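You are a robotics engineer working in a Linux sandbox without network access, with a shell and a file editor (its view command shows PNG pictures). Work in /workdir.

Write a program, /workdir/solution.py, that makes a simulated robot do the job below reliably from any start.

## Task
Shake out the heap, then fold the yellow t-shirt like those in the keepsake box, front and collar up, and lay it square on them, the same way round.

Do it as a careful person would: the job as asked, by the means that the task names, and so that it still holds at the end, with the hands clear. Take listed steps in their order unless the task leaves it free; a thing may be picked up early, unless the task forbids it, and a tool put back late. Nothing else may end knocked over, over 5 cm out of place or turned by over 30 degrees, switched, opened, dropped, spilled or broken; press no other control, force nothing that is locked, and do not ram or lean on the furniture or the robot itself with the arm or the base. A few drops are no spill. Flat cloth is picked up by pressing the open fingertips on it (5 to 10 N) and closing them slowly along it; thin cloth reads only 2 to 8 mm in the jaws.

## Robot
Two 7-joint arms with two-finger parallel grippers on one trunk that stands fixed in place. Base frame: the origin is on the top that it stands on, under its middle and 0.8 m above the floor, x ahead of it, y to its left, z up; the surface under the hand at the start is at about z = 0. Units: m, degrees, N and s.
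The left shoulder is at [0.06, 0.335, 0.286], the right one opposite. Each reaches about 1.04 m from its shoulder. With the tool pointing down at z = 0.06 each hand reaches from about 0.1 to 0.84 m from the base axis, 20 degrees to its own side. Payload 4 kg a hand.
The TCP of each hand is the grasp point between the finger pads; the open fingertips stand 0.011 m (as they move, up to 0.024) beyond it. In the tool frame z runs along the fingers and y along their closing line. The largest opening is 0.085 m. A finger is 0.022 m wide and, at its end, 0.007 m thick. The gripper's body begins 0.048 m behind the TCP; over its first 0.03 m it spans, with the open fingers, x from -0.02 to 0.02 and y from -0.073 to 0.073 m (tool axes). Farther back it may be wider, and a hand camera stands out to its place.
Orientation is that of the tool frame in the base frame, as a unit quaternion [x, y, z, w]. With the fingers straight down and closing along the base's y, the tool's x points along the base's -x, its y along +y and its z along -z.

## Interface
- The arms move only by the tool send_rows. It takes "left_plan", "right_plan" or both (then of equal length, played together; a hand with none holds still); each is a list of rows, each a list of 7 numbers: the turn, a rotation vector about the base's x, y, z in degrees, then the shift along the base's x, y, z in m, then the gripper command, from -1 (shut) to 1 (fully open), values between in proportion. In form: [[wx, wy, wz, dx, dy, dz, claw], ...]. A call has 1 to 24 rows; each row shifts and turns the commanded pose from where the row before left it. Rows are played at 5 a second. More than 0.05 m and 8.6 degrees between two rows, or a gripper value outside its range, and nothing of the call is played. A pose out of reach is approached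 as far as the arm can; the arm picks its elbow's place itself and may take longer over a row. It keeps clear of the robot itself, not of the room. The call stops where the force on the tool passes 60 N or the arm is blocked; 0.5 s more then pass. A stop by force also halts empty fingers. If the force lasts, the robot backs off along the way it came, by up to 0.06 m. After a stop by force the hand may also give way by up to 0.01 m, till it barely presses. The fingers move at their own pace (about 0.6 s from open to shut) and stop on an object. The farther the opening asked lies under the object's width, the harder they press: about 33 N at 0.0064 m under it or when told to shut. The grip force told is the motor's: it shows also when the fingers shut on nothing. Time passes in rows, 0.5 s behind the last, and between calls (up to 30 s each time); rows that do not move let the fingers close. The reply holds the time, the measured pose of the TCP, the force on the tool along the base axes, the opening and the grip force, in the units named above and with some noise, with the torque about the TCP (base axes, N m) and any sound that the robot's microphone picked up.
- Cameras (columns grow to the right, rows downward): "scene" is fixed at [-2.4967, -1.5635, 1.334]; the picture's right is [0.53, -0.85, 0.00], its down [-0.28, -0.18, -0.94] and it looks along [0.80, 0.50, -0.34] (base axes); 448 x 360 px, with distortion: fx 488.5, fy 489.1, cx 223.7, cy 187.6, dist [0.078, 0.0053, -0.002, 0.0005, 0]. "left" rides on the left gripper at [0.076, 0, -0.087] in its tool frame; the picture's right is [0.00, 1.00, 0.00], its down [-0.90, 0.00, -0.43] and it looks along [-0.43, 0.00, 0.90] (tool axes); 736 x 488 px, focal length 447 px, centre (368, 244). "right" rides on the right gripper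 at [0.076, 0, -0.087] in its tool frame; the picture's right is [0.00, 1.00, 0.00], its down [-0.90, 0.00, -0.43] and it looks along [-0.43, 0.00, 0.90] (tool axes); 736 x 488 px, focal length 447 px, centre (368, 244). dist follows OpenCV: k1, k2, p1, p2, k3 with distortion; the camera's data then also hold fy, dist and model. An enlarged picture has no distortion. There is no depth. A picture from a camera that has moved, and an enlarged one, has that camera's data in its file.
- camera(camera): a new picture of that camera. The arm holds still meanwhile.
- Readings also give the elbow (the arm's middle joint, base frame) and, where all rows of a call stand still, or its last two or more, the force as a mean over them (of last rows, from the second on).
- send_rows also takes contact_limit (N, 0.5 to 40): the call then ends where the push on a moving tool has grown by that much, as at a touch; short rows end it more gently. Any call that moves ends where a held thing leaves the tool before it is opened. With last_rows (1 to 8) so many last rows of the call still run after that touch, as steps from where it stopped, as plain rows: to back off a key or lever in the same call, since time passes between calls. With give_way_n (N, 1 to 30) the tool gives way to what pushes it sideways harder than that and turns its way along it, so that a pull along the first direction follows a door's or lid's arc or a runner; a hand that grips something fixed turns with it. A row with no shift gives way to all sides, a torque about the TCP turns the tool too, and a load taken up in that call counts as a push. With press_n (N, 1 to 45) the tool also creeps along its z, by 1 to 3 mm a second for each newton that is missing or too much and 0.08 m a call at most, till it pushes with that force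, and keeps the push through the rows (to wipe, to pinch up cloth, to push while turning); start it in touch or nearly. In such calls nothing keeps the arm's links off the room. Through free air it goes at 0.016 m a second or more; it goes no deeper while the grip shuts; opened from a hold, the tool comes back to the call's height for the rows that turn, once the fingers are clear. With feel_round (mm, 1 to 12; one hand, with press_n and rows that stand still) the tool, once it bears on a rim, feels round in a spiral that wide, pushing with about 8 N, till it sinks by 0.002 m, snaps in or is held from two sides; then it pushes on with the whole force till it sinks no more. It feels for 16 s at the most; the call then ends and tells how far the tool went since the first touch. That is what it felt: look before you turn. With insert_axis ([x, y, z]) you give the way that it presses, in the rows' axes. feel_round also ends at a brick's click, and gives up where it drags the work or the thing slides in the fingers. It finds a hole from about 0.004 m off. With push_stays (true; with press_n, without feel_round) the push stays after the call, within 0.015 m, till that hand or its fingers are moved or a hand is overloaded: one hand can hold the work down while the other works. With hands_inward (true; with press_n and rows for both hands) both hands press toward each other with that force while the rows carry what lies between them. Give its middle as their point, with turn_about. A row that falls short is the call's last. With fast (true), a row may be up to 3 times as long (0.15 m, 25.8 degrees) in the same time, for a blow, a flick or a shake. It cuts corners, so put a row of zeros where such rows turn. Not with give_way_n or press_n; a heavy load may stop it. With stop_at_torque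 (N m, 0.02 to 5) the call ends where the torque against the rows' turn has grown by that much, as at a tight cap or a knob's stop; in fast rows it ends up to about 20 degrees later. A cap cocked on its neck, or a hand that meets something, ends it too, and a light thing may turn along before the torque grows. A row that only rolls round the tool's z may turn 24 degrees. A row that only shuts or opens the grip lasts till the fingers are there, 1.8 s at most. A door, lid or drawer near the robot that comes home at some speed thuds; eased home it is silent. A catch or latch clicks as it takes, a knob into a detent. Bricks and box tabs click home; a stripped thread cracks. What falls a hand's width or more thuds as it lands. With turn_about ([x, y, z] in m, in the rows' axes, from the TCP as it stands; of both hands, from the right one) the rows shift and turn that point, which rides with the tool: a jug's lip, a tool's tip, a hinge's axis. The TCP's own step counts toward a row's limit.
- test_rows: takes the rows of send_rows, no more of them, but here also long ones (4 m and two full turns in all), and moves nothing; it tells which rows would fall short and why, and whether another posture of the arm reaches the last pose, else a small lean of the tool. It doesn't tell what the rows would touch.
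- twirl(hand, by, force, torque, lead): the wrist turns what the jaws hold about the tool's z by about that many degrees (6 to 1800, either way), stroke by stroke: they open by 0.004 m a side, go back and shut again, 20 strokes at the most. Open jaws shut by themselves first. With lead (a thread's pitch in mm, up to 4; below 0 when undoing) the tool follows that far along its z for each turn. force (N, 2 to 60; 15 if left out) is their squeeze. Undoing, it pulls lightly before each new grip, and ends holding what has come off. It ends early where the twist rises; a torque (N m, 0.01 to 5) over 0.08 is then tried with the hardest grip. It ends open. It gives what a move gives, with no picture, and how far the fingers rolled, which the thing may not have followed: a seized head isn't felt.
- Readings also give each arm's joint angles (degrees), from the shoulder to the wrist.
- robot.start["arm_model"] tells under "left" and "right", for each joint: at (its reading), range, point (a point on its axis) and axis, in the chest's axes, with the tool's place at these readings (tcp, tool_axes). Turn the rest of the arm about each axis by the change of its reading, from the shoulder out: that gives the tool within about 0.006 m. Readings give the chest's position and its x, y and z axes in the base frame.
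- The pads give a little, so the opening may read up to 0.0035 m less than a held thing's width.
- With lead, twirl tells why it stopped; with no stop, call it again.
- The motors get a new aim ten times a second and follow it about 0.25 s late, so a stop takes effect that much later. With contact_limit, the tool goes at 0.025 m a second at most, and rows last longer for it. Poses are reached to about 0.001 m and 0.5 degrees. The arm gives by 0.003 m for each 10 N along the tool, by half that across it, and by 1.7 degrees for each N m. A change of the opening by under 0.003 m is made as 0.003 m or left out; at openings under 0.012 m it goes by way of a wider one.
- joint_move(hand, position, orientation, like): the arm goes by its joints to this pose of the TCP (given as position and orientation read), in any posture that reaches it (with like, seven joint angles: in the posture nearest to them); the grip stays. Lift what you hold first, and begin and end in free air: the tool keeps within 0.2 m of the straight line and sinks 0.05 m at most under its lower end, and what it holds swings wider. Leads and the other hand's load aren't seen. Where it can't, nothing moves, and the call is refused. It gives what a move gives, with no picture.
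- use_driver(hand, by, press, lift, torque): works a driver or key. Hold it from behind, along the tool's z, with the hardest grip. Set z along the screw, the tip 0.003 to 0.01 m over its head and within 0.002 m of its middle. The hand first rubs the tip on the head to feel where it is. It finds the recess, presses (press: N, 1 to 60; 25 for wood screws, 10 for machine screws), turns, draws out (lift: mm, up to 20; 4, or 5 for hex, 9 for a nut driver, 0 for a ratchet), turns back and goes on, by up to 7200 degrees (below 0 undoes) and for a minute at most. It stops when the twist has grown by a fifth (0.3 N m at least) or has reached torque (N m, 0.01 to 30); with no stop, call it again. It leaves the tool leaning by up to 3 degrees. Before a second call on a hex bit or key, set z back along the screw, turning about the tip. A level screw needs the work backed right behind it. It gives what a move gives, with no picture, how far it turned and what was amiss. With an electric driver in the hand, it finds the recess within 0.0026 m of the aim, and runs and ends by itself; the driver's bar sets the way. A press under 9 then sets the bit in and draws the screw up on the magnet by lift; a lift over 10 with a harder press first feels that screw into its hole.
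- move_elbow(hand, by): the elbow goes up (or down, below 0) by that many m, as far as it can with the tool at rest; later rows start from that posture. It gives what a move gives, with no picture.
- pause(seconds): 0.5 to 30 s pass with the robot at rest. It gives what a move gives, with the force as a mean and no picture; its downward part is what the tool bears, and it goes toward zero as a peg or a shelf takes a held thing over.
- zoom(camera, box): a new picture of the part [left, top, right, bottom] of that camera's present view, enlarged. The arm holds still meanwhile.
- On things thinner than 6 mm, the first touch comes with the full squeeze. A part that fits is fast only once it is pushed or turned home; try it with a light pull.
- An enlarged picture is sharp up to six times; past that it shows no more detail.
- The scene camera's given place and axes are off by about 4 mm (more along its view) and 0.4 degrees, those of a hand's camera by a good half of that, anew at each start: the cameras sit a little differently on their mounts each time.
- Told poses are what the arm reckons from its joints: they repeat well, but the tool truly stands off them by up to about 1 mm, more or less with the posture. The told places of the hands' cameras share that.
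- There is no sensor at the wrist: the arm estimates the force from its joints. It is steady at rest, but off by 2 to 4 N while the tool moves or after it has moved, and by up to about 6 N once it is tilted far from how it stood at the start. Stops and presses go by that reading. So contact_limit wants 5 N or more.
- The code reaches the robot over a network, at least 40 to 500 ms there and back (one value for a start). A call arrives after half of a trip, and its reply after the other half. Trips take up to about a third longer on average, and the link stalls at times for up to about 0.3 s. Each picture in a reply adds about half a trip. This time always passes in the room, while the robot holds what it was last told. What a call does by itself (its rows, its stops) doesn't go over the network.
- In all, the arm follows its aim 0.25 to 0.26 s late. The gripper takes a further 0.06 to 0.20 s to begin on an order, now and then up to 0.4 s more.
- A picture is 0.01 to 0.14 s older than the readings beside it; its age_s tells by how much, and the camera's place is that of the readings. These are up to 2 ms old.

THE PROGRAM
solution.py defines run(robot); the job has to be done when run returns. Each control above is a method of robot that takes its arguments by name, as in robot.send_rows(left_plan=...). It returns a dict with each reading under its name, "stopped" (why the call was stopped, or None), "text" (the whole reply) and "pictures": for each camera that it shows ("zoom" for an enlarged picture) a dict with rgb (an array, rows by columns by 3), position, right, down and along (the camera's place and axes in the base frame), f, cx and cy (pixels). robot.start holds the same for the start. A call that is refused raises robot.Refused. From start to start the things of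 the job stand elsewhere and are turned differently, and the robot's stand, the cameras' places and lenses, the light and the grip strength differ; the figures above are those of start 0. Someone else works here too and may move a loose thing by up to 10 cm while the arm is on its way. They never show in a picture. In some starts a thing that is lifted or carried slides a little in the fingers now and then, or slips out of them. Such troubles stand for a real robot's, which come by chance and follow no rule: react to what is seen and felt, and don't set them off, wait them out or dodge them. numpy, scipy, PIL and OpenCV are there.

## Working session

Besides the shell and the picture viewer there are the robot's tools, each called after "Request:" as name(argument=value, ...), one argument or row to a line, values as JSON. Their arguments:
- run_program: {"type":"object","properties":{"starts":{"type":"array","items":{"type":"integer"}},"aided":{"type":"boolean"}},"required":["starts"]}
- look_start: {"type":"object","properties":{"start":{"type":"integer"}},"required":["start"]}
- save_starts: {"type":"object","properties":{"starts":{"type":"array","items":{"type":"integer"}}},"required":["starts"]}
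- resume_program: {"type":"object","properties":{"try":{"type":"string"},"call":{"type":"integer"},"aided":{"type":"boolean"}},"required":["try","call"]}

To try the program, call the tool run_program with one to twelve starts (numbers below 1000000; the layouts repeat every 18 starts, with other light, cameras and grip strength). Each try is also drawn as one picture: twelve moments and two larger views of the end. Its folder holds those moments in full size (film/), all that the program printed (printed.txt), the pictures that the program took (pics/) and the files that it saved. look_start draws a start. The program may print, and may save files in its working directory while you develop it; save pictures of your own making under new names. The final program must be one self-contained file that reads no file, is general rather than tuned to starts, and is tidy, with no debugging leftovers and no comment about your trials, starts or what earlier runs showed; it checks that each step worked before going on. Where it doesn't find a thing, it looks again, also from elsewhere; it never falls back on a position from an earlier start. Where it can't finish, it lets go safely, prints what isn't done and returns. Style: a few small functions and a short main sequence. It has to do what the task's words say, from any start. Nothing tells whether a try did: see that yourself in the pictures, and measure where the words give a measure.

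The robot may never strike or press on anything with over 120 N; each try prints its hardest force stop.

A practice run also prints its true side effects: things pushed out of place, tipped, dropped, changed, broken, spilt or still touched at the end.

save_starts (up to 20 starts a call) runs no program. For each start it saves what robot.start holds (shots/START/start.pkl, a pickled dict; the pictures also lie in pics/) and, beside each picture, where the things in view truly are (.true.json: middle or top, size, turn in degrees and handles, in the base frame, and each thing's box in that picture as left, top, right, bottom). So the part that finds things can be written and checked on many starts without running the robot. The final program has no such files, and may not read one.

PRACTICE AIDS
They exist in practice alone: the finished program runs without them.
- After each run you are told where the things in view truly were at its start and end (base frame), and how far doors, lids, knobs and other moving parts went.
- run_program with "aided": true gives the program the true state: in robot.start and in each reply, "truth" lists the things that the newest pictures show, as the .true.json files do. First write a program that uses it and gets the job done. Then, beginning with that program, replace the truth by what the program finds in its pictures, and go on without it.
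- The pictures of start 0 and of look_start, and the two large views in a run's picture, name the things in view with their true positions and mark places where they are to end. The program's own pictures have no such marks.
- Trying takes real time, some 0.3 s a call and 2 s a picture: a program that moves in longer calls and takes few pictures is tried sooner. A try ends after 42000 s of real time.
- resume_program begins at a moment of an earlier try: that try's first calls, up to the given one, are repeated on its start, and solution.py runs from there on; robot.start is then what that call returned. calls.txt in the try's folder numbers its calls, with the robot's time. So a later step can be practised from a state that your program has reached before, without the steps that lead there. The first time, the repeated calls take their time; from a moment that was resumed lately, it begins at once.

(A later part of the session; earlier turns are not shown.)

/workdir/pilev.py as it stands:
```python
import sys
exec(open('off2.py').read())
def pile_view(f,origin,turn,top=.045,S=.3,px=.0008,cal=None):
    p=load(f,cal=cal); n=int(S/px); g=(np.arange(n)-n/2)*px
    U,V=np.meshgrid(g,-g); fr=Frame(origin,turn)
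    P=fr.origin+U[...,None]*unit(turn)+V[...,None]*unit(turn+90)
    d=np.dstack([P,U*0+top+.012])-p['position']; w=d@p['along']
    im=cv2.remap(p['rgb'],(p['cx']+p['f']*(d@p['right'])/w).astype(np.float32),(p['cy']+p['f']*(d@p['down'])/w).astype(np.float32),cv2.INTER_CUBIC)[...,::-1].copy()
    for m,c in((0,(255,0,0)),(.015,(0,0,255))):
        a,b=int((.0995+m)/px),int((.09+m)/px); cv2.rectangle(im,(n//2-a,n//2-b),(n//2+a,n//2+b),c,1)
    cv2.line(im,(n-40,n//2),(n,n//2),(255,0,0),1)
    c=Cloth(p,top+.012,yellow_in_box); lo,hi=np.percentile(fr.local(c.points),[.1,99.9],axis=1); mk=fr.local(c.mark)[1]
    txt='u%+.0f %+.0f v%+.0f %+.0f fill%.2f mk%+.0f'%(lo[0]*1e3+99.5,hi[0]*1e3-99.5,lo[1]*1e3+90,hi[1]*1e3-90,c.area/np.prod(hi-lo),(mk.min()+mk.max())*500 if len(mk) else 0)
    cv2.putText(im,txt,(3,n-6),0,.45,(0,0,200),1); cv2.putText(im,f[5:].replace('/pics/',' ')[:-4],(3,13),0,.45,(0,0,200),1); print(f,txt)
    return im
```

View /workdir/my/a.png

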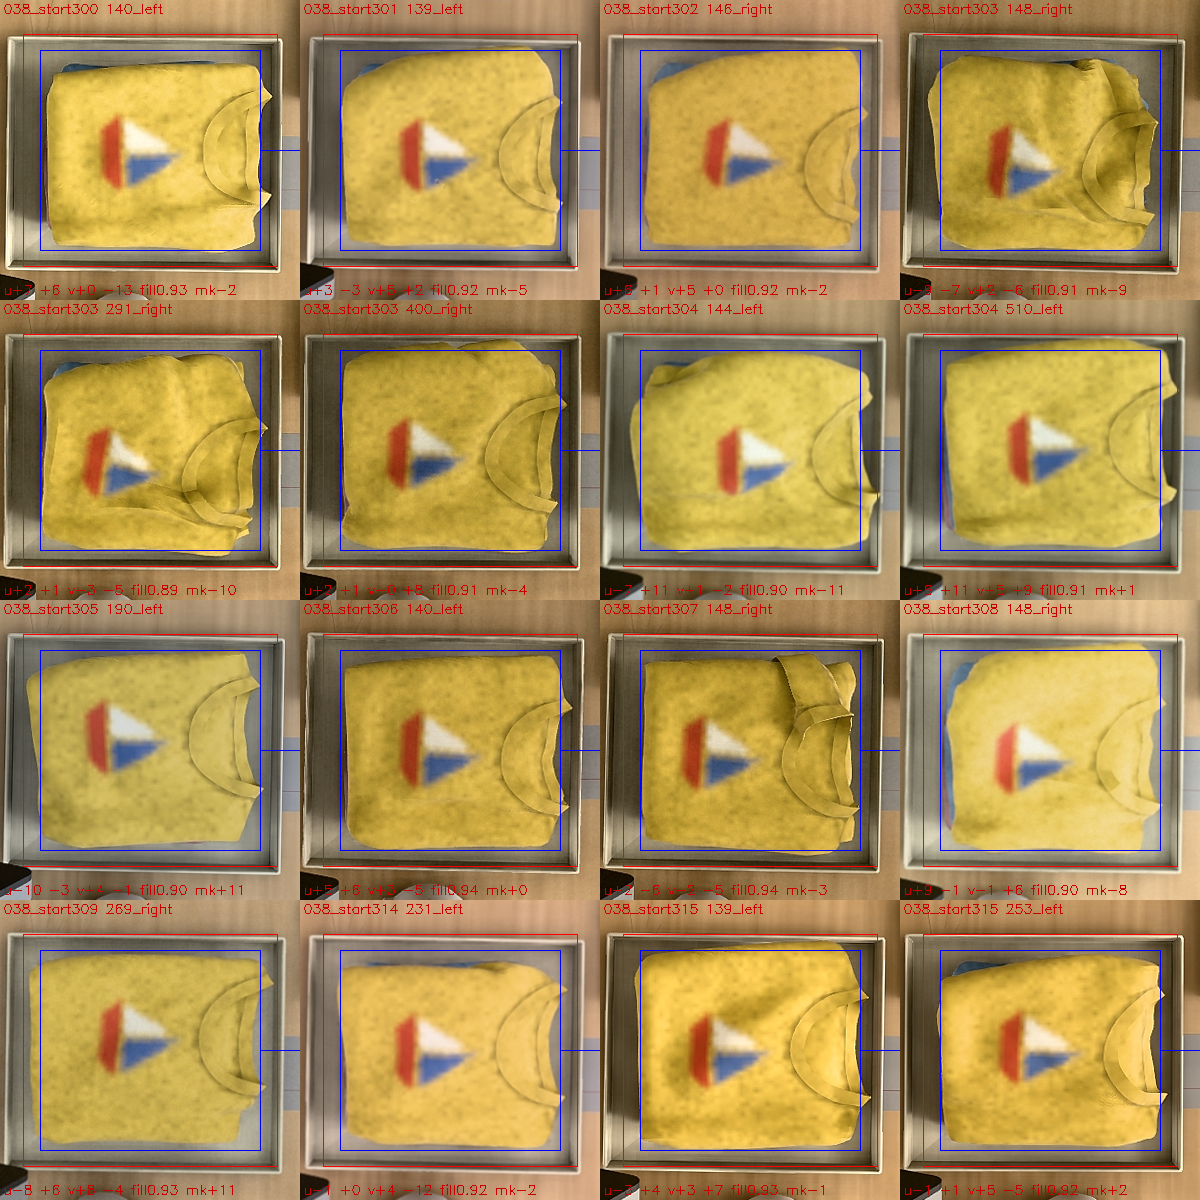

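```bash
cd /workdir && cat lays.py && ls runs | tail -14 && ls runs/038_start304 && cat solution.py
```

```text
# every lay on the pile in these runs: picture + edge numbers
exec(open('pilev.py').read())
import re
def lays(d):
    near='left' if fam(d)>0 else 'right'
    fs=[f for f in sorted(glob.glob(d+'/pics/*_%s.png'%near),key=lambda f:int(f.split('/')[-1].split('_')[0])) if '/000_' not in f]
    seen=[]; out=[]; fresh=False
    for f in fs:
        j=json.load(open(f[:-4]+'.json'))
        if j['along'][2]>-.95 or j['position'][2]>.48: continue
        p=load(f); pl=find_pile(p)
        if pl and Cloth(p,.05).area<.01: seen.append((p['position'],pl)); fresh=True
        elif fresh and Cloth(p,.05).area>.01:
            if int(d[5:8])<37:
                S=seen[-2:]; rim=crossing([e for e,s in S],[np.r_[s.origin,s.top]-e for e,s in S])
                pl=Frame(rim[:2],*np.mean([[s.turn,s.width,s.length] for e,s in S],axis=0),rim[2]+.012)
            else: pl=seen[-1][1]; pl.top=.045; pl.origin=pl.at(.003,0)
            out.append((f,fs[0],pl)); fresh=False
    return out
if __name__=='__main__':
    ims=[]
    for d in [x for a in sys.argv[1:] for x in sorted(glob.glob('runs/'+a))]:
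        for f,cal,pl in lays(d):
            ims.append(pile_view(f,pl.origin,pl.turn,pl.top,S=.27,px=.0009)); p=load(f); c=Cloth(p,pl.top+.012,yellow_in_box); u,v=pl.local(c.points)
            try: print('    +v',[int(1e3*extent(v,u,x)[1]) for x in (-.08,-.05,0,.05)],'-v',[int(1e3*extent(v,u,x)[0]) for x in (-.08,0,.05)],'rough %.2f'%roughness(p,pl),fault(p,pl))
            except Failed: pass
    n=min(4,len(ims)); ims+=[ims[0]*0]*(-len(ims)%n)
    cv2.imwrite('my/a.png',np.vstack([np.hstack(ims[i:i+n]) for i in range(0,len(ims),n)]))
037_start298
037_start299
038_start300
038_start301
038_start302
038_start303
038_start304
038_start305
038_start306
038_start307
038_start308
038_start309
038_start314
038_start315
calls.txt
film
film.png
pics
printed.txt
solution.py
"""Shake out the yellow t-shirt, fold it like those in the keepsake box and lay it on them.

All places are in the work frame: the base frame, turned half round if need be, so that the box is on
the left (+y) and the free table lies ahead (+x). A pose is [x, y, z, heading, lean x, lean y] of the
shut fingertips: the jaws close square to the heading, and the lean tilts the fingers from straight down.
"""
import cv2
import numpy as np
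from scipy.spatial.transform import Rotation

NEAR, FAR = BOTH = (1, -1)      # the arm beside the box and the other one; also the sign of their side
TIP = .0235                     # from the TCP to the shut fingertips
OPEN = .085
HELD = .001                     # the least jaw gap with cloth in it
HOME = {1: [10, 15, 0, 95, 0, 70, -10], -1: [0, -15, -160, 90, 0, 75, 0]}     # joint angles, by the way the robot faces
THIN = .009                     # the widest jaw gap on a single corner of the shirt
SPACE = .133                    # the least distance between the hands when one's camera points at the other
PATIENCE = 1500                 # no step is begun later than this many seconds


class Failed(Exception):
    """A step did not work."""


def unit(degrees):
    return np.array([np.cos(np.radians(degrees)), np.sin(np.radians(degrees))])


def bearing(v):
    return np.degrees(np.arctan2(v[1], v[0]))


def wrap(angle, period=360):
    return (angle + period / 2) % period - period / 2


def norm(v):
    return np.linalg.norm(v, axis=-1)


def pose(x, y, z, heading=0., lean=(0., 0.)):
    return np.array([x, y, z, heading, *lean], float)


def attitude(p):
    return Rotation.from_rotvec([p[5], -p[4], 0], degrees=True) * Rotation.from_euler('xz', [180, p[3]], degrees=True)


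def moved(p, up=0., back=0.):
    """The pose raised, and drawn back along the fingers."""
    return np.r_[p[:3] + [0, 0, up] - attitude(p).apply([0, 0, back]), p[3:]]


def eye_pose(eye, heading, pitch=0.):
    """The pose that has the hand's camera at eye, looking down and by pitch toward the heading."""
    p = pose(0, 0, 0, heading, unit(heading) * (25.5 + pitch))
    p[:3] = np.array(eye) - attitude(p).apply([.076, 0, -.087 - TIP])
    return p


# ---------------------------------------------------------------- the arms

class Arms:
    """Both arms and their cameras, in the work frame."""

    def __init__(self, robot):
        self.robot, self.state = robot, dict(robot.start)
        self.face(1)
        self.gap = {k: OPEN for k in BOTH}

    def face(self, ahead):
        self.ahead = ahead
        self.flip = np.array([ahead, ahead, 1.])
        self.name = {k: 'left' if k * ahead > 0 else 'right' for k in BOTH}
        self.shoulder = {k: np.array([.06 * ahead, .33 * k, .286]) for k in BOTH}

    def read(self, k, what):
        return self.state[f'{self.name[k]}_{what}']

    def holds(self, k):
        return self.gap[k] == 0 and self.read(k, 'finger_gap') > HELD

    def pose(self, k):
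        """The present pose, with the heading counted the way the wrist is wound."""
        turn = Rotation.from_matrix(np.diag(self.flip)) * Rotation.from_quat(self.read(k, 'orientation'))
        z = turn.apply([0, 0, 1])
        lean = unit(bearing(z)) * np.degrees(np.arctan2(norm(z[:2]), -z[2]))
        x = (Rotation.from_rotvec([-lean[1], lean[0], 0], degrees=True) * turn).apply([1, 0, 0])
        tip = self.flip * self.read(k, 'position') + TIP * z
        wound = bearing(tip - .33 * z - self.shoulder[k]) - self.read(k, 'joint angles')[6] * k * self.ahead
        return pose(*tip, wound + wrap(bearing(x) - wound), lean)

    def roomy(self, k, p, level_jaws=True):
        """The pose, leaned just enough to keep the wrist away from its own shoulder."""
        p, out = p.copy(), unit(bearing(p[:3] - self.shoulder[k]))
        if level_jaws:
            out = unit(p[3]) * np.sign(unit(p[3]) @ out)
        for _ in range(50):
            if norm(moved(p, back=.33)[:3] - self.shoulder[k]) < .27:
                p[4:] -= out
        return p

    def rows(self, plans, **options):
        """Play rows of [turn, shift, jaw gap]; return why they were stopped, if they were."""
        for i in range(0, len(next(iter(plans.values()))), 24):
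            args = {self.name[k] + '_plan': [[*(self.flip * r[:3]).tolist(), *(self.flip * r[3:6]).tolist(), float(2 * r[6] / OPEN - 1)]
                                             for r in plan[i:i + 24]] for k, plan in plans.items()}
            self.state.update(self.robot.send_rows(**args, **options))
            if self.state['stopped']:
                return self.state['stopped']

    def path(self, *ways, step=.045, sure=True, **options):
        """Move through the given {arm: pose}; if sure, fail unless the last is reached with all that was held."""
        now = {k: self.pose(k) for k in ways[0]}
        plans, held = {k: [] for k in now}, [k for k in BOTH if self.holds(k)]
        for goal in ways:
            change = [(norm((moved(goal[k], back=TIP) - moved(now[k], back=TIP))[:3]), goal[k] - now[k]) for k in now]
            n = int(np.ceil(max(max(far / step, (abs(d[3]) + norm(d[4:])) / 7.5, 1) for far, d in change)))
            for k in now:
                line = [moved(p, back=TIP) for p in np.linspace(now[k], goal[k], n + 1)]
                plans[k] += [np.r_[(attitude(q) * attitude(p).inv()).as_rotvec(degrees=True), (q - p)[:3], self.gap[k]]
                             for p, q in zip(line, line[1:])]
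            now = goal
        stopped = self.rows(plans, **options)
        for k in now:
            if self.read(k, 'elbow')[2] < .22:
                self.state.update(self.robot.move_elbow(hand=self.name[k], by=.15))
        if sure and not all(self.holds(k) for k in held):
            raise Failed('the shirt slipped out of a hand')
        if sure and max(norm((self.pose(k) - now[k])[:3]) for k in now) > .015:
            raise Failed(f'a move fell short ({stopped or "out of reach"})')

    def shake(self, hands, height, times=2):
        beat = np.zeros((4, 7))
        beat[0, 5], beat[2, 5] = height, -height
        self.rows({k: np.tile(beat, (times, 1)) for k in hands}, fast=True)
        if not all(self.holds(k) for k in hands):
            raise Failed('the shirt was shaken out of a hand')

    def jaws(self, hands, gap, n=5, on_top=False):
        """Bring the jaws to gap over n rows; on_top keeps the fingertips at their level meanwhile."""
        plans = {}
        for k in hands:
            gaps = np.r_[np.linspace(self.gap[k], gap, n + 1), gap]
            rise = np.diff([tip_drop(self.pose(k), g) * on_top for g in gaps])
            rock = [1.2 * (-1) ** i * (i < n // 2 * 2) for i in range(n + 1)]       # rows that move keep their pace
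            plans[k] = [np.array([0, 0, w, 0, 0, dz, g]) for w, dz, g in zip(rock, rise, gaps[1:])]
            self.gap[k] = gap
        self.rows(plans)

    def look(self, k):
        picture = dict(self.robot.camera(camera=self.name[k])['pictures'][self.name[k]])
        for key in ('position', 'right', 'down', 'along'):
            picture[key] = self.flip * picture[key]
        return picture

    def posture(self, k, angles):
        """Go to these joint angles."""
        model = self.robot.start['arm_model'][self.name[k]]
        turn, shift = Rotation.identity(), np.array(self.robot.start['chest position'])
        for point, axis, by in zip(model['point'], model['axis'], np.subtract(angles, model['at'])):
            joint = Rotation.from_rotvec(np.array(axis) / norm(axis) * by, degrees=True)
            shift, turn = shift + turn.apply(point - joint.apply(point)), turn * joint
        tool = turn * Rotation.from_matrix(np.transpose(model['tool_axes']))
        self.state.update(self.robot.joint_move(hand=self.name[k], position=(turn.apply(model['tcp']) + shift).tolist(),
                                                orientation=tool.as_quat().tolist(), like=[float(a) for a in angles]))


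def tip_drop(p, gap):
    """How far the lowest edge of the fingers lies below the pose's point at this jaw gap."""
    z = .024 - .013 * (gap / OPEN) ** 2.2 - TIP
    return -attitude(p).apply([[x, y, z] for x in (-.011, .011) for y in (-gap / 2 - .004, gap / 2 + .004)])[:, 2].min()


def hover(arms, spots, gap):
    """Bring the hands over these poses, the jaws at gap."""
    arms.gap.update({k: gap for k in spots})
    arms.path({k: np.r_[p[:2] + .3 * (arms.pose(k) - p)[:2], p[2] + .14, p[3:]] for k, p in spots.items()},
              {k: moved(p, .04) for k, p in spots.items()})


def pinch(arms, spots, least=0.):
    """Press the open fingertips on the cloth at these poses and shut them along it, until each has enough of it."""
    gap = max(arms.gap[k] for k in spots)
    for sink, share in ((.001, 1), (.0022, .8), (.003, 0)):
        arms.path(*[{k: moved(p, tip_drop(p, gap) + up) for k, p in spots.items()} for up in (.008, -sink)])
        arms.jaws(spots, 0, 10 if least else 6, on_top=True)
        spots = {k: p for k, p in spots.items() if arms.read(k, 'finger_gap') < max(HELD, share * least)}
        if not spots:
            return
        arms.jaws(spots, gap, 4, on_top=True)
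    raise Failed('the fingers did not get hold of the cloth')


def release(arms, hands, gap=.028):
    """Open a little and draw the fingers off the cloth."""
    here = {k: arms.pose(k) for k in hands}
    arms.gap.update({k: gap for k in hands})
    steps = ((0, .001), (0, .002), (0, .003), (.002, .014), (.005, .035), (.04, .08))
    arms.path(*[{k: moved(p, up, back) for k, p in here.items()} for up, back in steps], step=.03, sure=False)


# ---------------------------------------------------------------- seeing

class Frame:
    """A garment's place: u runs from the origin toward the collar, v to the left of that."""

    def __init__(self, origin, turn, width=0., length=0., top=0.):
        self.origin, self.turn = np.array(origin, float), turn
        self.width, self.length, self.top = width, length, top

    def at(self, u, v):
        return self.origin + unit(self.turn) * u + unit(self.turn + 90) * v

    def local(self, points):
        return (points - self.origin) @ unit(self.turn), (points - self.origin) @ unit(self.turn + 90)


def colours(picture):
    """Hue, saturation and brightness."""
    smooth = cv2.GaussianBlur(picture['rgb'].astype(np.float32) / 255, (0, 0), 1.2)
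    return cv2.split(cv2.cvtColor(smooth, cv2.COLOR_RGB2HSV))


def table_colour(picture):
    """The hue and saturation of the wooden top where it is well lit but does not glare."""
    hue, saturation, value = colours(picture)
    wood = (hue > 15) & (hue < 45) & (saturation > .22) & (saturation < .55) & (value > .3) & (value < .97)
    if not wood.any():
        return 32., .4
    wood &= value >= np.median(value[wood])
    return np.percentile(hue[wood], 40), np.median(saturation[wood])


def yellow(picture, margin=1.5):
    """What is deeper and yellower than the table.

    Pale or glaring parts whose hue is margin beyond the table's go to the side that they join smoothly.
    """
    hue, saturation, value = colours(picture)
    wood_hue, wood_saturation = table_colour(picture)
    likely = (hue > wood_hue + 2.2 + 6.5 * saturation) & (hue < 62) & (saturation > .35) & (value > .24)
    likely &= np.where(value > .975, hue * saturation > 1.4 * wood_hue * wood_saturation, hue < wood_hue + np.maximum(18, 38 * saturation))
    sure = likely & (saturation > min(.56, .78 * np.median(np.r_[0, saturation[likely]])))
    sure = cv2.morphologyEx(sure.astype(np.uint8), cv2.MORPH_OPEN, np.ones((3, 3), np.uint8)) > 0
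    glare = (hue > wood_hue + margin) & (hue < 62) & (saturation > .12) & (value > .85)
    sides = np.where(sure, 2, 1 - cv2.dilate((likely | glare).astype(np.uint8), np.ones((5, 5)))).astype(np.int32)
    return sure | (cv2.watershed(cv2.GaussianBlur(picture['rgb'], (0, 0), .8), sides) == 2)


def yellow_in_box(picture):
    """The same without the box's pale floor, which looks yellow in the shirt's shade."""
    _, saturation, value = colours(picture)
    mask, depth = yellow(picture, 5), saturation * value
    return mask & (depth > .45 * np.median(np.r_[0, depth[mask]]))


def patches(mask, least=400):
    """The connected parts of a mask with their holes filled, the largest first."""
    mask = cv2.morphologyEx(mask.astype(np.uint8), cv2.MORPH_OPEN, np.ones((3, 3), np.uint8))
    outlines = sorted(cv2.findContours(mask, cv2.RETR_EXTERNAL, cv2.CHAIN_APPROX_SIMPLE)[0], key=cv2.contourArea, reverse=True)
    return [cv2.drawContours(np.zeros_like(mask), [c], 0, 1, -1) > 0 for c in outlines if cv2.contourArea(c) > least]


def rays(picture, mask):
    row, column = np.nonzero(mask)
    return (picture['along'] + np.outer((column - picture['cx']) / picture['f'], picture['right'])
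            + np.outer((row - picture['cy']) / picture['f'], picture['down']))


def on_level(picture, mask, z):
    """Where the mask's pixels lie if they are at height z."""
    d = rays(picture, mask)
    return picture['position'][:2] + d[:, :2] * (z - picture['position'][2]) / d[:, 2:]


def pixel_area(picture, z):
    return ((picture['position'][2] - z) / picture['f']) ** 2
< truncated lines 327-613 >
... pile


def over_pile(pile, dx=0., dy=0.):
    return eye_pose([*(pile.origin + [dx - .04, dy + .03]), .45], 0)


def touch(arms, spot):
    """Lower the near hand's open fingertips onto what lies at this spot; return the pose of its top."""
    above = arms.roomy(NEAR, pose(*spot, .06, bearing(spot - arms.shoulder[NEAR][:2])))
    hover(arms, {NEAR: above}, .05)
    arms.path({NEAR: moved(above, tip_drop(above, .05) - .062)}, contact_limit=8, sure=False)
    return moved(arms.pose(NEAR), -tip_drop(above, .05))


def measure_pile(arms, pile):
    """The pile's present place as seen from above, and its height as felt."""
    arms.path({NEAR: beside(arms, NEAR)})
    for offset in ((0, 0), (0, .08), (.09, 0), (.09, .12), (-.06, .14)):
        arms.path({NEAR: over_pile(pile, *offset)}, sure=False)
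        found = find_pile(arms.look(NEAR))
        if found:
            top = touch(arms, found.origin)
            dent = .0007 * arms.read(NEAR, 'contact_force')[2]
            arms.path({NEAR: moved(top, .27)}, {NEAR: beside(arms, NEAR)})
            middle = found.at(.003, 0)          # the collar's points stand out beyond the oblong
            return Frame(middle, found.turn, found.width, found.length, top[2] + dent)
    raise Failed('the folded shirts in the box are no longer in view')


def overview(arms, y=.07):
    """Take the hands out of the way and look down on the work area."""
    arms.gap = {k: OPEN for k in BOTH}
    leave_box(arms)
    arms.path({FAR: eye_pose([.26, y, .62], 90), NEAR: pose(arms.shoulder[NEAR][0] + .36, .46, .23, 0)})
    picture = arms.look(FAR)
    ready(arms)
    return picture


def find_shirt(arms, pile):
    """The yellow shirt, wherever it lies: in the work area, on the box, or out on the far side."""
    least = .4 * pile.width * pile.length
    cloth = Cloth(overview(arms), .006)
    if cloth.area < least or cloth.points[:, 1].max() > .4:
        arms.path({NEAR: beside(arms, NEAR)}, {NEAR: over_pile(pile, .03, -.03)})
        cloth = max(cloth, Cloth(arms.look(NEAR), .05, yellow_in_box), key=lambda c: c.area)
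        ready(arms)
    if cloth.area < least:
        cloth = Cloth(overview(arms, -.12), .006)
    if cloth.area < least:
        raise Failed('the yellow shirt was not found')
    return cloth


def carry(arms, hands, way, step=.03, **options):
    """Take both hands through the places of the way; hands(*place) gives their poses."""
    arms.path(*[hands(*place) for place in way], step=step, **options)


def put_down(arms):
    """Bring both hands back to the work area, and trail out on the table whatever is still held."""
    keeper = next((k for k in BOTH if arms.holds(k)), None)
    release(arms, [k for k in BOTH if k != keeper], .05)
    for k in sorted(BOTH, key=lambda k: (k == keeper, k)):
        here = arms.pose(k)
        way = [moved(here, max(0, (.39 if k == keeper else .3) - here[2]))]
        if by_the_box(arms, here):
            way.append(np.r_[arms.shoulder[NEAR][0] + .25, .45, .39, here[3:]])
        way.append(pose(.28, .07 - .12 * k, .39, 0) if k == keeper else pose(.34, .42 * k, .3, 0))
        arms.path(*[{k: arms.roomy(k, p, False)} for p in way], sure=False)
    if keeper:
        arms.path({keeper: arms.roomy(keeper, pose(.26, .07 + .12 * keeper, .04, 0), False)}, sure=False)
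        release(arms, [keeper], .05)


# ---------------------------------------------------------------- shaking out

def hook(arms, k, z):
    """Where one hand holds up the shirt for the other."""
    return arms.roomy(k, pose(.305, .03 - .02 * k, z, -75 * k, unit(-75 * k) * 60), False)


def side_view(k, x, y=.197):
    return pose(x, .03 + y * k, .25, -90 * k, (0, -90 * k))


def abreast(arms, span, heading, inward, y):
    """The poses of both hands holding the shirt stretched between them."""
    def hands(x, z, back=0., slack=0.):
        return {k: arms.roomy(k, pose(x, y + k * (span - slack) / 2, z, -heading * k, (-back, -inward * k)), False) for k in BOTH}
    return hands


def lay(arms, hands, start, drop, way, back=0., slack=0.):
    """Lower the hanging shirt at start while drawing it away from the robot (way 1) or toward it (-1), and let go."""
    end = start + way * (drop - .02)
    carry(arms, hands, [(start, drop + .012), (end - way * .55 * drop, .6 * drop - .018),
                        (end - way * .03, .042, back, slack), (end, .017, back, slack)], .035)
    release(arms, BOTH)


def handhold(cloth):
    """Where to pick up a heap: by the wearer's right shoulder, if that can be told, it comes to lie front up."""
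    return cloth.mark.mean(0) + .07 if cloth.front_up else cloth.points.mean(0) + [.05, 0]


def lift(arms, spot):
    """Pick the shirt up at this spot with the near hand."""
    if by_the_box(arms, spot):
        arms.path({NEAR: beside(arms, NEAR)})
    arms.path({FAR: side_view(FAR, .45, np.clip(.25 - spot[1], .197, .34))})
    top = touch(arms, spot)
    pinch(arms, {NEAR: top})
    way = [top + [.04, 0, .155, 0, 0, 0]]
    if by_the_box(arms, spot):
        way = [moved(top, .33), beside(arms, NEAR) + [.01, -.02, .11, 0, 35, 15]]
    arms.path(*[{NEAR: p} for p in way + [hook(arms, NEAR, .53)]])


def take_lowest(arms, k):
    """Shake the hanging shirt and take its lowest end with the free hand k; return how far apart the hands then are."""
    for height in (.53, .44, .61, .53):
        arms.gap[k] = OPEN
        arms.path({k: side_view(k, .45), -k: hook(arms, -k, height)})
        arms.shake([-k], .09)
        pictures = []
        for x in (.45, .32):
            arms.path({k: side_view(k, x)})
            pictures.append(arms.look(k))
        end = lowest_point(pictures, arms.pose(-k)[:3])
        if end is None or norm((end - arms.pose(-k)[:3])[:2]) > .14 or not .12 < height - end[2] < .48:
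            continue
        holder = moved(arms.pose(-k), .22 - end[2])
        grasp = arms.roomy(k, pose(end[0], end[1] - .02 * k, .228, -90 * k, (0, -90 * k)), False)
        arms.path({k: moved(grasp, back=.12), -k: holder}, {k: grasp, -k: holder})
        arms.jaws([k], 0, 4)
        if arms.holds(k):
            return norm((arms.pose(NEAR) - arms.pose(FAR))[:3])
    raise Failed('the lowest end of the shirt was not caught')


def lay_by_corners(arms, pile, limit, by_corner):
    """Pass the shirt from hand to hand by its lowest end till it is held by opposite corners, and lay it out."""
    for passes, k in enumerate((FAR, NEAR) * 3, by_corner):
        span = take_lowest(arms, k)
        if passes and span > 1.76 * pile.length and max(arms.read(hand, 'finger_gap') for hand in BOTH) < THIN:
            hands = abreast(arms, span - .035, 60, 50, .06)
            start = min(limit - .07, .41)
            arms.path(hands(start - .04, .345))
            return lay(arms, hands, start, .2, -1)
        arms.path(abreast(arms, .6 * span - .03, 60, 50, .03)(.3, .405))
        arms.jaws([-k], OPEN, 2)
    raise Failed('the shirt stayed tangled')


def lay_by_sleeves(arms, cloth, ends, limit):
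    """Lift the shirt by both sleeves, shake it and lay it with the hem toward the robot."""
    spots = {}
    for k, end in ends.items():
        inward = bearing(inside(cloth, end, .04) - end)
        spot = inside(cloth, np.minimum(end + .013 * unit(inward), [limit - .042, 1]), .009)
        spots[k] = arms.roomy(k, pose(*spot, 0, wrap(inward + 70 * k, 180) - 70 * k))
    hover(arms, spots, .04)
    pinch(arms, spots)
    hands = abreast(arms, norm((spots[NEAR] - spots[FAR])[:2]) - .027, 90, 35, .06)
    arms.path({k: moved(p, .1) for k, p in spots.items()}, hands(.28, .4, 0, .1))
    arms.shake(BOTH, .08)
    arms.path(hands(.28, .4))
    arms.shake(BOTH, .07, 1)
    start = min(limit - .32, .18)
    arms.path(hands(start - .025, .32))         # the hem must meet the table while the hands already move away
    lay(arms, hands, start, .24, 1, 20, .07)


def shake_out(arms, cloth, pile, limit, sleeve=None):
    """Lift the shirt, by this sleeve if one is given, shake it open and spread it with the hem toward the robot."""
    by_sleeve = sleeve is not None
    lift(arms, inside(cloth, np.minimum(sleeve if by_sleeve else handhold(cloth), [limit - .1, 1])))
    lay_by_corners(arms, pile, limit, by_sleeve)
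    cloth = find_shirt(arms, pile)
    lay_by_sleeves(arms, cloth, sleeve_ends(cloth, pile, NEAR if by_sleeve else None), limit)


def lay_by_hem(arms, cloth, pile, limit):
    """Lift the spread shirt by both hem corners, shake it and draw it out flat with the collar far."""
    shirt = find_hem(cloth, pile)
    if not shirt:
        raise Failed('the hem did not come to lie open')
    inset = shirt.width / 2 - .036
    u, v = shirt.local(cloth.points)
    spots = {k: arms.roomy(k, pose(*shirt.at(extent(u, v, k * inset)[0] + .017, k * inset), 0, shirt.turn, -10 * unit(shirt.turn)))
             for k in BOTH}
    hover(arms, spots, .03)
    pinch(arms, spots)
    end = np.clip(limit - .36, .09, .135)

    def hands(x, z, lean):
        return {k: arms.roomy(k, pose(x, .045 + .022 * z + k * (inset + .006), z, 0, (lean, 0))) for k in BOTH}
    carry(arms, hands, [(end + .1, .13, -10), (.38, .42, 30)], .045)
    arms.shake(BOTH, .09)
    carry(arms, hands, [(end + .37, .365, 15)], .03)
    carry(arms, hands, [(end + .33, .32, 10), (end + .19, .19, 0), (end + .05, .052, -10), (end + .02, .016, -13), (end, .008, -15)])
    release(arms, BOTH)


# ---------------------------------------------------------------- folding

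def fold_in_half(arms, cloth, body, pile, limit):
    """Lift the flat shirt at both side seams and lay it down again with its lower half underneath."""
    u, v = body.local(cloth.points)
    fold = u.max() - pile.length - .003
    sides = extent(v, u, fold - .03)
    source = Frame(body.at(fold, sides.mean()), body.turn)
    target = Frame([min(limit - .215, .28), .06 if arms.ahead > 0 else .16], 0)

    def hands(frame, u, z, pull=.005):
        inset = np.ptp(sides) / 2 - .018 + pull
        return {k: arms.roomy(k, pose(*frame.at(u, k * inset), z, frame.turn - 90 * k), False) for k in BOTH}
    hover(arms, hands(source, 0, 0, 0), .03)
    pinch(arms, hands(source, 0, 0, 0))
    carry(arms, hands, [(source, .02, .027), (source, .07, .1), (source, .12, .215), (target, .17, .215)], .035)
    carry(arms, hands, [(target, .17, .197), (target, .145, .162), (target, .05, .052), (target, .015, .023), (target, 0, .009)], .035)
    release(arms, BOTH)


def take_side_fold(arms, ridge):
    """Pinch up both ends of the side fold's line through all layers."""
    spots = {k: pose(*ridge.at(-k * ridge.length / 2, 0), 0, ridge.turn, (6 * k - 2) * unit(ridge.turn)) for k in BOTH}
    hover(arms, spots, .05)
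    pinch(arms, spots, .0048)


def lay_on_pile(arms, ridge, offset, pile):
    """Carry the half-folded shirt round to the pile and lay it there in an S, which folds both sides under."""
    take_side_fold(arms, ridge)
    edge, span, column = pile.width / 2, ridge.length + .004, arms.shoulder[NEAR][:2]

    def hands(at, z, turn, toward, lean, tilt=0.):
        near = pose(*(at - unit(turn) * span / 2), z + tilt, turn, unit(turn) * 8)
        while norm(moved(near, back=.33)[:3] - arms.shoulder[NEAR]) < .275:
            near += [*(.00013 * unit(turn)), 0, 0, *unit(turn)]
        far = pose(*(at + unit(turn) * span / 2 - unit(toward) * .004 * np.sin(np.radians(lean))), z, turn, unit(toward) * lean)
        return {NEAR: near, FAR: far}

    def over(v, z, toward, lean, u=0., tilt=0., twist=0.):
        far = pile.at(offset + u + span / 2, v) - column
        clear = bearing(far) + np.degrees(np.arcsin(min(.95, .128 / norm(far))))       # the far hand passes the near arm's column
        return pile.at(offset + .002 + u, v), pile.top + z, pile.turn + twist, max(toward, clear * (z < .3)), lean, tilt
    carry(arms, hands, [(ridge.at(0, .012), .027, ridge.turn, 180, 8), (ridge.at(0, .03), .33, ridge.turn, 130, 30)], .025)
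    carry(arms, hands, [(column + [.27, -.05], .385, 0, 100, 60), (column + [.19, .15], .385, 0, 102, 75),
                        over(-.01, .337, 112, 75, .1), over(-.064, .313, 122, 75)], .045)
    arms.robot.pause(seconds=2)
    carry(arms, hands, [over(-.045, .284, 120, 76, .006, .01), over(edge + .012, edge + .052, 108, 85, .008, .021)], .012)
    carry(arms, hands, [over(edge - .013, edge + .047, 110, 82, .008, .021), over(.038, .104, 114, 76, .005, .011),
                        over(-.024, .042, 122, 62, twist=1), over(.034 - edge, .025, 128, 55, twist=2),
                        over(.023 - edge, .015, 130, 52, twist=2)], .015, sure=False)
    release(arms, BOTH)
    arms.gap = {k: OPEN for k in BOTH}
    arms.path({FAR: pose(column[0] + .26, .15, .25, 0, (0, 30)), NEAR: over_pile(pile)}, sure=False)


def fold(arms, pile, limit):
    """Draw the spread shirt flat, fold it and lay it on the pile; return what is wrong with it there, if anything.

    While it comes out askew it is spread anew; if face down, with its sleeves changed over.
    """
    for askew in (4.5, 5, 5.5, 6, 7):
        lay_by_hem(arms, find_shirt(arms, pile), pile, limit)
        cloth = find_shirt(arms, pile)
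        body = flat_body(cloth, pile, askew)
        if body:
            fold_in_half(arms, cloth, body, pile, limit)
            pile = measure_pile(arms, pile)
            cloth = find_shirt(arms, pile)
            line = side_fold(cloth, body, pile)
            if line:
                lay_on_pile(arms, *line, pile)
                return fault(arms.look(NEAR), pile)
        turned = cloth.front_up and abs(cloth.mark[:, 1].mean() - cloth.points[:, 1].mean()) > .04
        if turned or arms.state['t'] > PATIENCE:
            break
        if cloth.front_up:
            lay_by_sleeves(arms, cloth, outermost(cloth), limit)
        else:
            shake_out(arms, cloth, pile, limit, outermost(cloth)[FAR])
    raise Failed('the shirt would not lie flat')


# ---------------------------------------------------------------- the job

def work(arms, pile):
    """Shake out and fold the shirt till it lies neatly on the pile; return what is still amiss, if anything."""
    limit = free_limit(overview(arms))
    while arms.state['t'] < PATIENCE:
        try:
            shake_out(arms, find_shirt(arms, pile), pile, limit)
            amiss = fold(arms, pile, limit)
            if not amiss or arms.state['t'] > .6 * PATIENCE:
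                return amiss
            print('Doing it again, because', amiss)
        except Failed as why:
            print('Trying again, because', why)
            put_down(arms)
    return 'it would not lie flat and fold neatly'


def run(robot):
    arms = Arms(robot)
    try:
        amiss = work(arms, find_box(arms))
    except (Failed, robot.Refused) as why:
        amiss = why
        put_down(arms)
    print(f'Not done: the yellow t-shirt is not neatly folded on the pile, because {amiss}.' if amiss
          else 'The yellow t-shirt lies folded on the pile.')
```

```bash
cd /workdir && ls runs/038_start307/film runs/038_start307/pics | tr '\n' ' '; python3 - <<'E'
import cv2,numpy as np,glob
a=cv2.imread('runs/038_start307/pics/148_right.png'); b=cv2.imread('runs/038_start304/pics/510_left.png')
cv2.imwrite('my/b.png',np.hstack([a,b]))
E
sed -n 325,480p solution.py
```

```text
runs/038_start307/film: 00_0s.png 01_19s.png 02_41s.png 03_66s.png 04_88s.png 05_111s.png 06_142s.png 07_171s.png 08_205s.png 09_242s.png 10_289s.png 11_338s.png  runs/038_start307/pics: 000_left.json 000_left.png 000_right.json 000_right.png 000_scene.json 000_scene.png 006_left.json 006_left.png 007_right.json 007_right.png 027_left.json 027_left.png 034_left.json 034_left.png 051_left.json 051_left.png 054_left.json 054_left.png 065_right.json 065_right.png 067_right.json 067_right.png 076_left.json 076_left.png 095_left.json 095_left.png 111_left.json 111_left.png 126_right.json 126_right.png 132_left.json 132_left.png 148_right.json 148_right.png         angle, edge = straight(places, np.array([extent(u, v, x)[0] for x in places]))
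        frame = Frame(frame.at(edge, 0), frame.turn - angle)
    u, v = frame.local(cloth.points)
    sides = extent(v, u, .018)
    return Frame(frame.at(0, sides.mean()), frame.turn, np.ptp(sides), u.max())


def squarest_end(cloth, turns, depth):
    """Of the cloth's ends that face away from these directions, the squarest: its fill, width and direction."""
    def band(turn):
        u, v = Frame((0, 0), turn).local(cloth.points)
        v = v[u < np.percentile(u, .5) + depth]
        return cloth.cell * len(v) / (np.ptp(v) * depth), np.ptp(v), turn
    return max(map(band, turns))


def find_hem(cloth, pile, depth=.1):
    """The shirt's frame on the middle of its hem, if the hem end lies open toward the robot."""
    fill, width, turn = squarest_end(cloth, range(-40, 41, 2), depth)
    if fill < .85 or not 1.45 < width / pile.width < 1.95:
        return None
    frame = near_edge(cloth, turn)
    u, v = frame.local(cloth.points)
    sides = np.median([extent(v, u, x) for x in np.arange(.03, depth, .01)], axis=0)
    if frame.length > 1.13 * pile.length:
        return Frame(frame.at(0, sides.mean()), frame.turn, np.ptp(sides), frame.length)


def on_print(cloth, turn):
    """The frame on the middle of the print, which lies on the shirt's centre line."""
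    frame = Frame((0, 0), turn)
    return Frame(frame.at(*np.percentile(frame.local(cloth.mark), [.5, 99.5], axis=1).mean(0)), turn)


def flat_body(cloth, pile, askew):
    """The frame on the print, along the body and as long as from there to the shoulders.

    There is none unless the shirt lies front up, at its full size and at most askew degrees off its hem.
    """
    hem = find_hem(cloth, pile)
    if not hem or not cloth.front_up or hem.length < 1.22 * hem.width:
        return None
    u, v = hem.local(cloth.points)
    places = np.linspace(.11, .41, 12) * hem.length
    sides = np.array([extent(v, u, x) for x in places])
    body = on_print(cloth, hem.turn)
    body.turn = bearing(body.origin - hem.at(places.mean(), sides.mean()))
    body.length = np.mean([extent(*body.local(cloth.points), k * pile.width / 2)[1] for k in BOTH])
    if np.ptp(sides[-1]) > .93 * hem.width and abs(body.turn - hem.turn) < askew:
        return body


def side_fold(cloth, body, pile):
    """The line of the far side fold, if the shirt has folded in half neatly with that sleeve lying out flat.

    That is the frame between the places for the hands, and how far it lies from the middle of the shirt's length.
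    """
    half = near_edge(cloth, 0)
    if not cloth.front_up or abs(half.length - pile.length - .005) > .02 or half.width < 1.5 * pile.width:
        return None
    chest, middle = half.local(on_print(cloth, half.turn).origin)
    line = middle + .001 - pile.width / 2
    u, v = half.local(cloth.points)
    low, high = extent(u, v, line) + [.021, -.021]
    if high > low + SPACE - .007 and middle - v.min() > 1.055 * pile.width:
        span = max(SPACE, min(high, chest + body.length - .009) - low)
        return Frame(half.at(low + span / 2, line), half.turn, length=span), low + (span - half.length) / 2


def inside(cloth, wish, radius=.03):
    """A point well within the cloth, near the wished one."""
    nearest = cloth.points[norm(cloth.points - wish).argmin()]
    return cloth.points[norm(cloth.points - nearest) < radius].mean(0)


def outermost(cloth):
    """The ends of both sleeves of a shirt that lies spread with its collar far."""
    return {k: cloth.points[np.argmax(cloth.points @ [.25, k])] for k in BOTH}


def sleeve_ends(cloth, pile, held=None):
    """The ends of both sleeves of a shirt that was laid by two far corners; held is the hand thought to have had one.

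    If the hem lies along the far side, these corners were the sleeves. Else they were a sleeve, which is nearer to
    the print, and a hem corner, which has the bay of the free sleeve's armpit beside it. In doubt the far hand had
    the sleeve, as it takes the lowest end first.
    """
    points = cloth.points[::5]
    hull = cv2.convexHull(points.astype(np.float32))[:, 0]
    ends = {k: hull[np.argmax(hull @ [-.5, k])] for k in BOTH}
    diagonal = Frame((ends[NEAR] + ends[FAR]) / 2, bearing(ends[FAR] - ends[NEAR]))
    aside = diagonal.local(hull)[1]
    free, aside = hull[aside > .09], aside[aside > .09]
    if not len(free):
        raise Failed('the shirt did not open')
    fill, width, _ = squarest_end(cloth, range(164, 197, 2), .09)
    if fill > .905 and width > 1.5 * pile.width:
        return ends

    def bay(k):
        return max(norm(points - p).min() for p in np.linspace(ends[k], free[norm(free - ends[k]).argmin()], 12))
    chest = diagonal.local(cloth.mark)[0].mean() if cloth.cell * len(cloth.mark) > 1e-4 else 0
    if abs(chest) > .022:
        held = FAR if chest > 0 else NEAR
    held = held or (NEAR if bay(FAR) > 3 * bay(NEAR) else FAR)
    return {held: ends[held], -held: free[np.argmax(norm(free - ends[held]) + .5 * aside)]}


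def lowest_point(pictures, hook):
    """The lowest end of the shirt that hangs from hook, if it shows in these two views side by side."""
    eyes = [p['position'] for p in pictures]
    forward = np.r_[unit(bearing(eyes[1] - eyes[0]) + 90), 0]
    forward *= np.sign((hook - eyes[0]) @ forward)
    bottoms = []
    for picture, eye in zip(pictures, eyes):
        lobes = [patch for patch in patches(yellow(picture), 1500) if patch[:20].any() and patch[40:].any()]
        if not lobes:
            return None
        d = rays(picture, np.any(lobes, axis=0))
        d *= ((hook - eye) @ forward) / (d @ forward)[:, None]
        bottoms.append(d[d[:, 2] < d[:, 2].min() + .015])
    side = np.sign(sum(2 * np.median(b[:, 0]) - b[:, 0].min() - b[:, 0].max() for b in bottoms))      # of two ends, the fuller
    return crossing(eyes, [b[side * b[:, 0] > (side * b[:, 0]).max() - .04].mean(0) for b in bottoms])


def pile_colour(picture):
    hue, saturation, value = colours(picture)
    return saturation * ((hue > 150) & (hue < 280) & (value > .25))


def find_pile(picture, z=.035):
    """The frame on the middle of the folded shirt in the box: a coloured oblong with the neck's notch at one end."""
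    colour = pile_colour(picture)
    for least in (.32, .26, .2, .15, .1):
        for core in patches(colour > least, 8000):
            patch = max(patches(colour > .6 * np.median(colour[core])), key=lambda p: (p & core).sum())
            points = on_level(picture, patch, z)
            middle, size, angle = cv2.minAreaRect(points.astype(np.float32))
            cut_off = patch[[0, -1]].any() or patch[:, [0, -1]].any()
            if cut_off or not .14 < min(size) <= max(size) < .25 or len(points) * pixel_area(picture, z) < .85 * np.prod(size):
                continue
            ends = [Frame(middle, wrap(angle + t)) for t in (0, 90, 180, 270)]
            notch = [np.dot([extent(*end.local(points), v)[1] for v in (-.04, 0, .04)], [.5, -1, .5]) for end in ends]
            if max(notch) > .003:
                collar = ends[np.argmax(notch)]
                length, width = np.ptp(collar.local(points), axis=1)
                return Frame(middle, collar.turn, width, length, z)


def free_limit(picture):
    """How far ahead the table is free."""
    hue, saturation, _ = colours(picture)
    bare = (abs(hue - table_colour(picture)[0] - 11) < 15) & (saturation > .2)
    x, y = on_level(picture, ~bare, .008).T
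    counts, edges = np.histogram(x[(y > .05) & (y < .3)], np.arange(.3, .6, .005))
    taken = counts * pixel_area(picture, 0) > .4 * .25 * .005
```

```bash
cd /workdir && sed -n 480,616p solution.py
```

```text
    taken = counts * pixel_area(picture, 0) > .4 * .25 * .005
    return edges[np.argmax(taken)] if taken.any() else edges[-1]


def roughness(picture, pile):
    """How sharply the brightness steps along lines across the plain part of the folded shirt, as it does at a crease."""
    size = pixel_area(picture, pile.top) ** .5
    plain = cv2.distanceTransform(yellow_in_box(picture).astype(np.uint8), cv2.DIST_L2, 3) * size > .011
    light, steps = np.log(picture['rgb'][..., :2].mean(2) + 5), []
    for turn in range(0, 180, 10):
        along, across = Frame((0, 0), turn).local(np.mgrid[-20:21, -20:21].T * size)
        kernel = across * np.exp(-(across / .0016) ** 2 - (along / .012) ** 2)
        steps.append(abs(cv2.filter2D(light, -1, 2 * kernel / abs(kernel).sum()))[plain])
    u, v = pile.local(on_level(picture, plain, pile.top))
    return np.percentile(np.max(steps, axis=0)[u < .05 * (abs(v) > .068)], 99)


def fault(picture, pile):
    """What is wrong with the folded shirt on the pile, if anything."""
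    cloth = Cloth(picture, pile.top + .012, yellow_in_box)
    if not cloth.front_up:
        return 'its front does not show'
    size = np.array([pile.length, pile.width]) + .008
    low, high = np.percentile(pile.local(cloth.points), [.1, 99.9], axis=1)
    beyond = np.r_[high - size / 2, -low - size / 2]
    uncovered = sum(p.sum() for p in patches(pile_colour(picture) > .22, 1500)) * pixel_area(picture, pile.top)
    if beyond.max() > .014 or beyond.min() < -.017 or uncovered > .07 * np.prod(size):
        return 'it is not square on the pile'
    if abs(high - low - size).max() > .02 or cloth.area < .86 * np.prod(high - low):
        return 'it is not the shape of the others'
    if abs(pile.local(on_print(cloth, pile.turn).origin)[1] - (low[1] + high[1]) / 2) > .016:
        return 'its collar is not in the middle'
    if roughness(picture, pile) > .1:
        return 'it is creased'


# ---------------------------------------------------------------- getting about and finding things

def beside(arms, k):
    """A high place from where the hand can pass round the outside of its own shoulder."""
    return pose(arms.shoulder[k][0] + .24, .48 * k, .36, 0)


def by_the_box(arms, place):
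    return place[1] > .36 and place[0] < arms.shoulder[NEAR][0] + .23


def leave_box(arms):
    if by_the_box(arms, arms.pose(NEAR)):
        arms.path({NEAR: beside(arms, NEAR)})


def ready(arms):
    """Take up the posture that every step begins from: elbows high, and no joint near its end."""
    leave_box(arms)
    arms.path({k: pose(arms.shoulder[k][0] + .39, .27 * k, .28, 0) for k in BOTH}, sure=False)
    for k in BOTH:
        arms.posture(k, HOME[arms.ahead])


def turn_round(arms):
    """Swing both arms up over their shoulders to the table behind the robot."""
    arms.face(-1)
    for k in BOTH:
        for angles in ([0, 0, 0, 40, 0, 40, 0], [0, 0, -90, 30, 0, 40, 0], [0, 0, -160, 40, 0, 60, 0], HOME[-1]):
            arms.posture(k, angles)


def find_box(arms):
    """Look on both sides of the robot for the folded shirts, and turn so that they lie on the left."""
    arms.path({k: pose(.38, .33 * k, .33, 0) for k in BOTH}, {k: beside(arms, k) for k in BOTH})
    for x, y in ((0, .55), (.1, .62), (-.08, .65), (.16, .52)):
        arms.path({k: eye_pose([x, y * k, .5], 0) for k in BOTH}, sure=False)
        left, right = (find_pile(arms.look(k)) for k in BOTH)
        if left or right:
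            break
    arms.path({k: beside(arms, k) for k in BOTH})
    ready(arms)
    if not (left or right):
        raise Failed('the folded shirts in the box were not found')
    pile = left or Frame(-right.origin, wrap(right.turn + 180), right.width, right.length)
    if abs(pile.turn) > 35:
        raise Failed('the collars in the box point a way that the hands cannot lay')
    if not left:
        turn_round(arms)
    return pile


def over_pile(pile, dx=0., dy=0.):
    return eye_pose([*(pile.origin + [dx - .04, dy + .03]), .45], 0)


def touch(arms, spot):
    """Lower the near hand's open fingertips onto what lies at this spot; return the pose of its top."""
    above = arms.roomy(NEAR, pose(*spot, .06, bearing(spot - arms.shoulder[NEAR][:2])))
    hover(arms, {NEAR: above}, .05)
    arms.path({NEAR: moved(above, tip_drop(above, .05) - .062)}, contact_limit=8, sure=False)
    return moved(arms.pose(NEAR), -tip_drop(above, .05))


def measure_pile(arms, pile):
    """The pile's present place as seen from above, and its height as felt."""
    arms.path({NEAR: beside(arms, NEAR)})
    for offset in ((0, 0), (0, .08), (.09, 0), (.09, .12), (-.06, .14)):
        arms.path({NEAR: over_pile(pile, *offset)}, sure=False)
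        found = find_pile(arms.look(NEAR))
        if found:
            top = touch(arms, found.origin)
            dent = .0007 * arms.read(NEAR, 'contact_force')[2]
            arms.path({NEAR: moved(top, .27)}, {NEAR: beside(arms, NEAR)})
            middle = found.at(.003, 0)          # the collar's points stand out beyond the oblong
            return Frame(middle, found.turn, found.width, found.length, top[2] + dent)
    raise Failed('the folded shirts in the box are no longer in view')


def overview(arms, y=.07):
    """Take the hands out of the way and look down on the work area."""
    arms.gap = {k: OPEN for k in BOTH}
    leave_box(arms)
    arms.path({FAR: eye_pose([.26, y, .62], 90), NEAR: pose(arms.shoulder[NEAR][0] + .36, .46, .23, 0)})
    picture = arms.look(FAR)
    ready(arms)
    return picture


def find_shirt(arms, pile):
    """The yellow shirt, wherever it lies: in the work area, on the box, or out on the far side."""
    least = .4 * pile.width * pile.length
    cloth = Cloth(overview(arms), .006)
    if cloth.area < least or cloth.points[:, 1].max() > .4:
        arms.path({NEAR: beside(arms, NEAR)}, {NEAR: over_pile(pile, .03, -.03)})
        cloth = max(cloth, Cloth(arms.look(NEAR), .05, yellow_in_box), key=lambda c: c.area)
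        ready(arms)
    if cloth.area < least:
        cloth = Cloth(overview(arms, -.12), .006)
    if cloth.area < least:
        raise Failed('the yellow shirt was not found')
```

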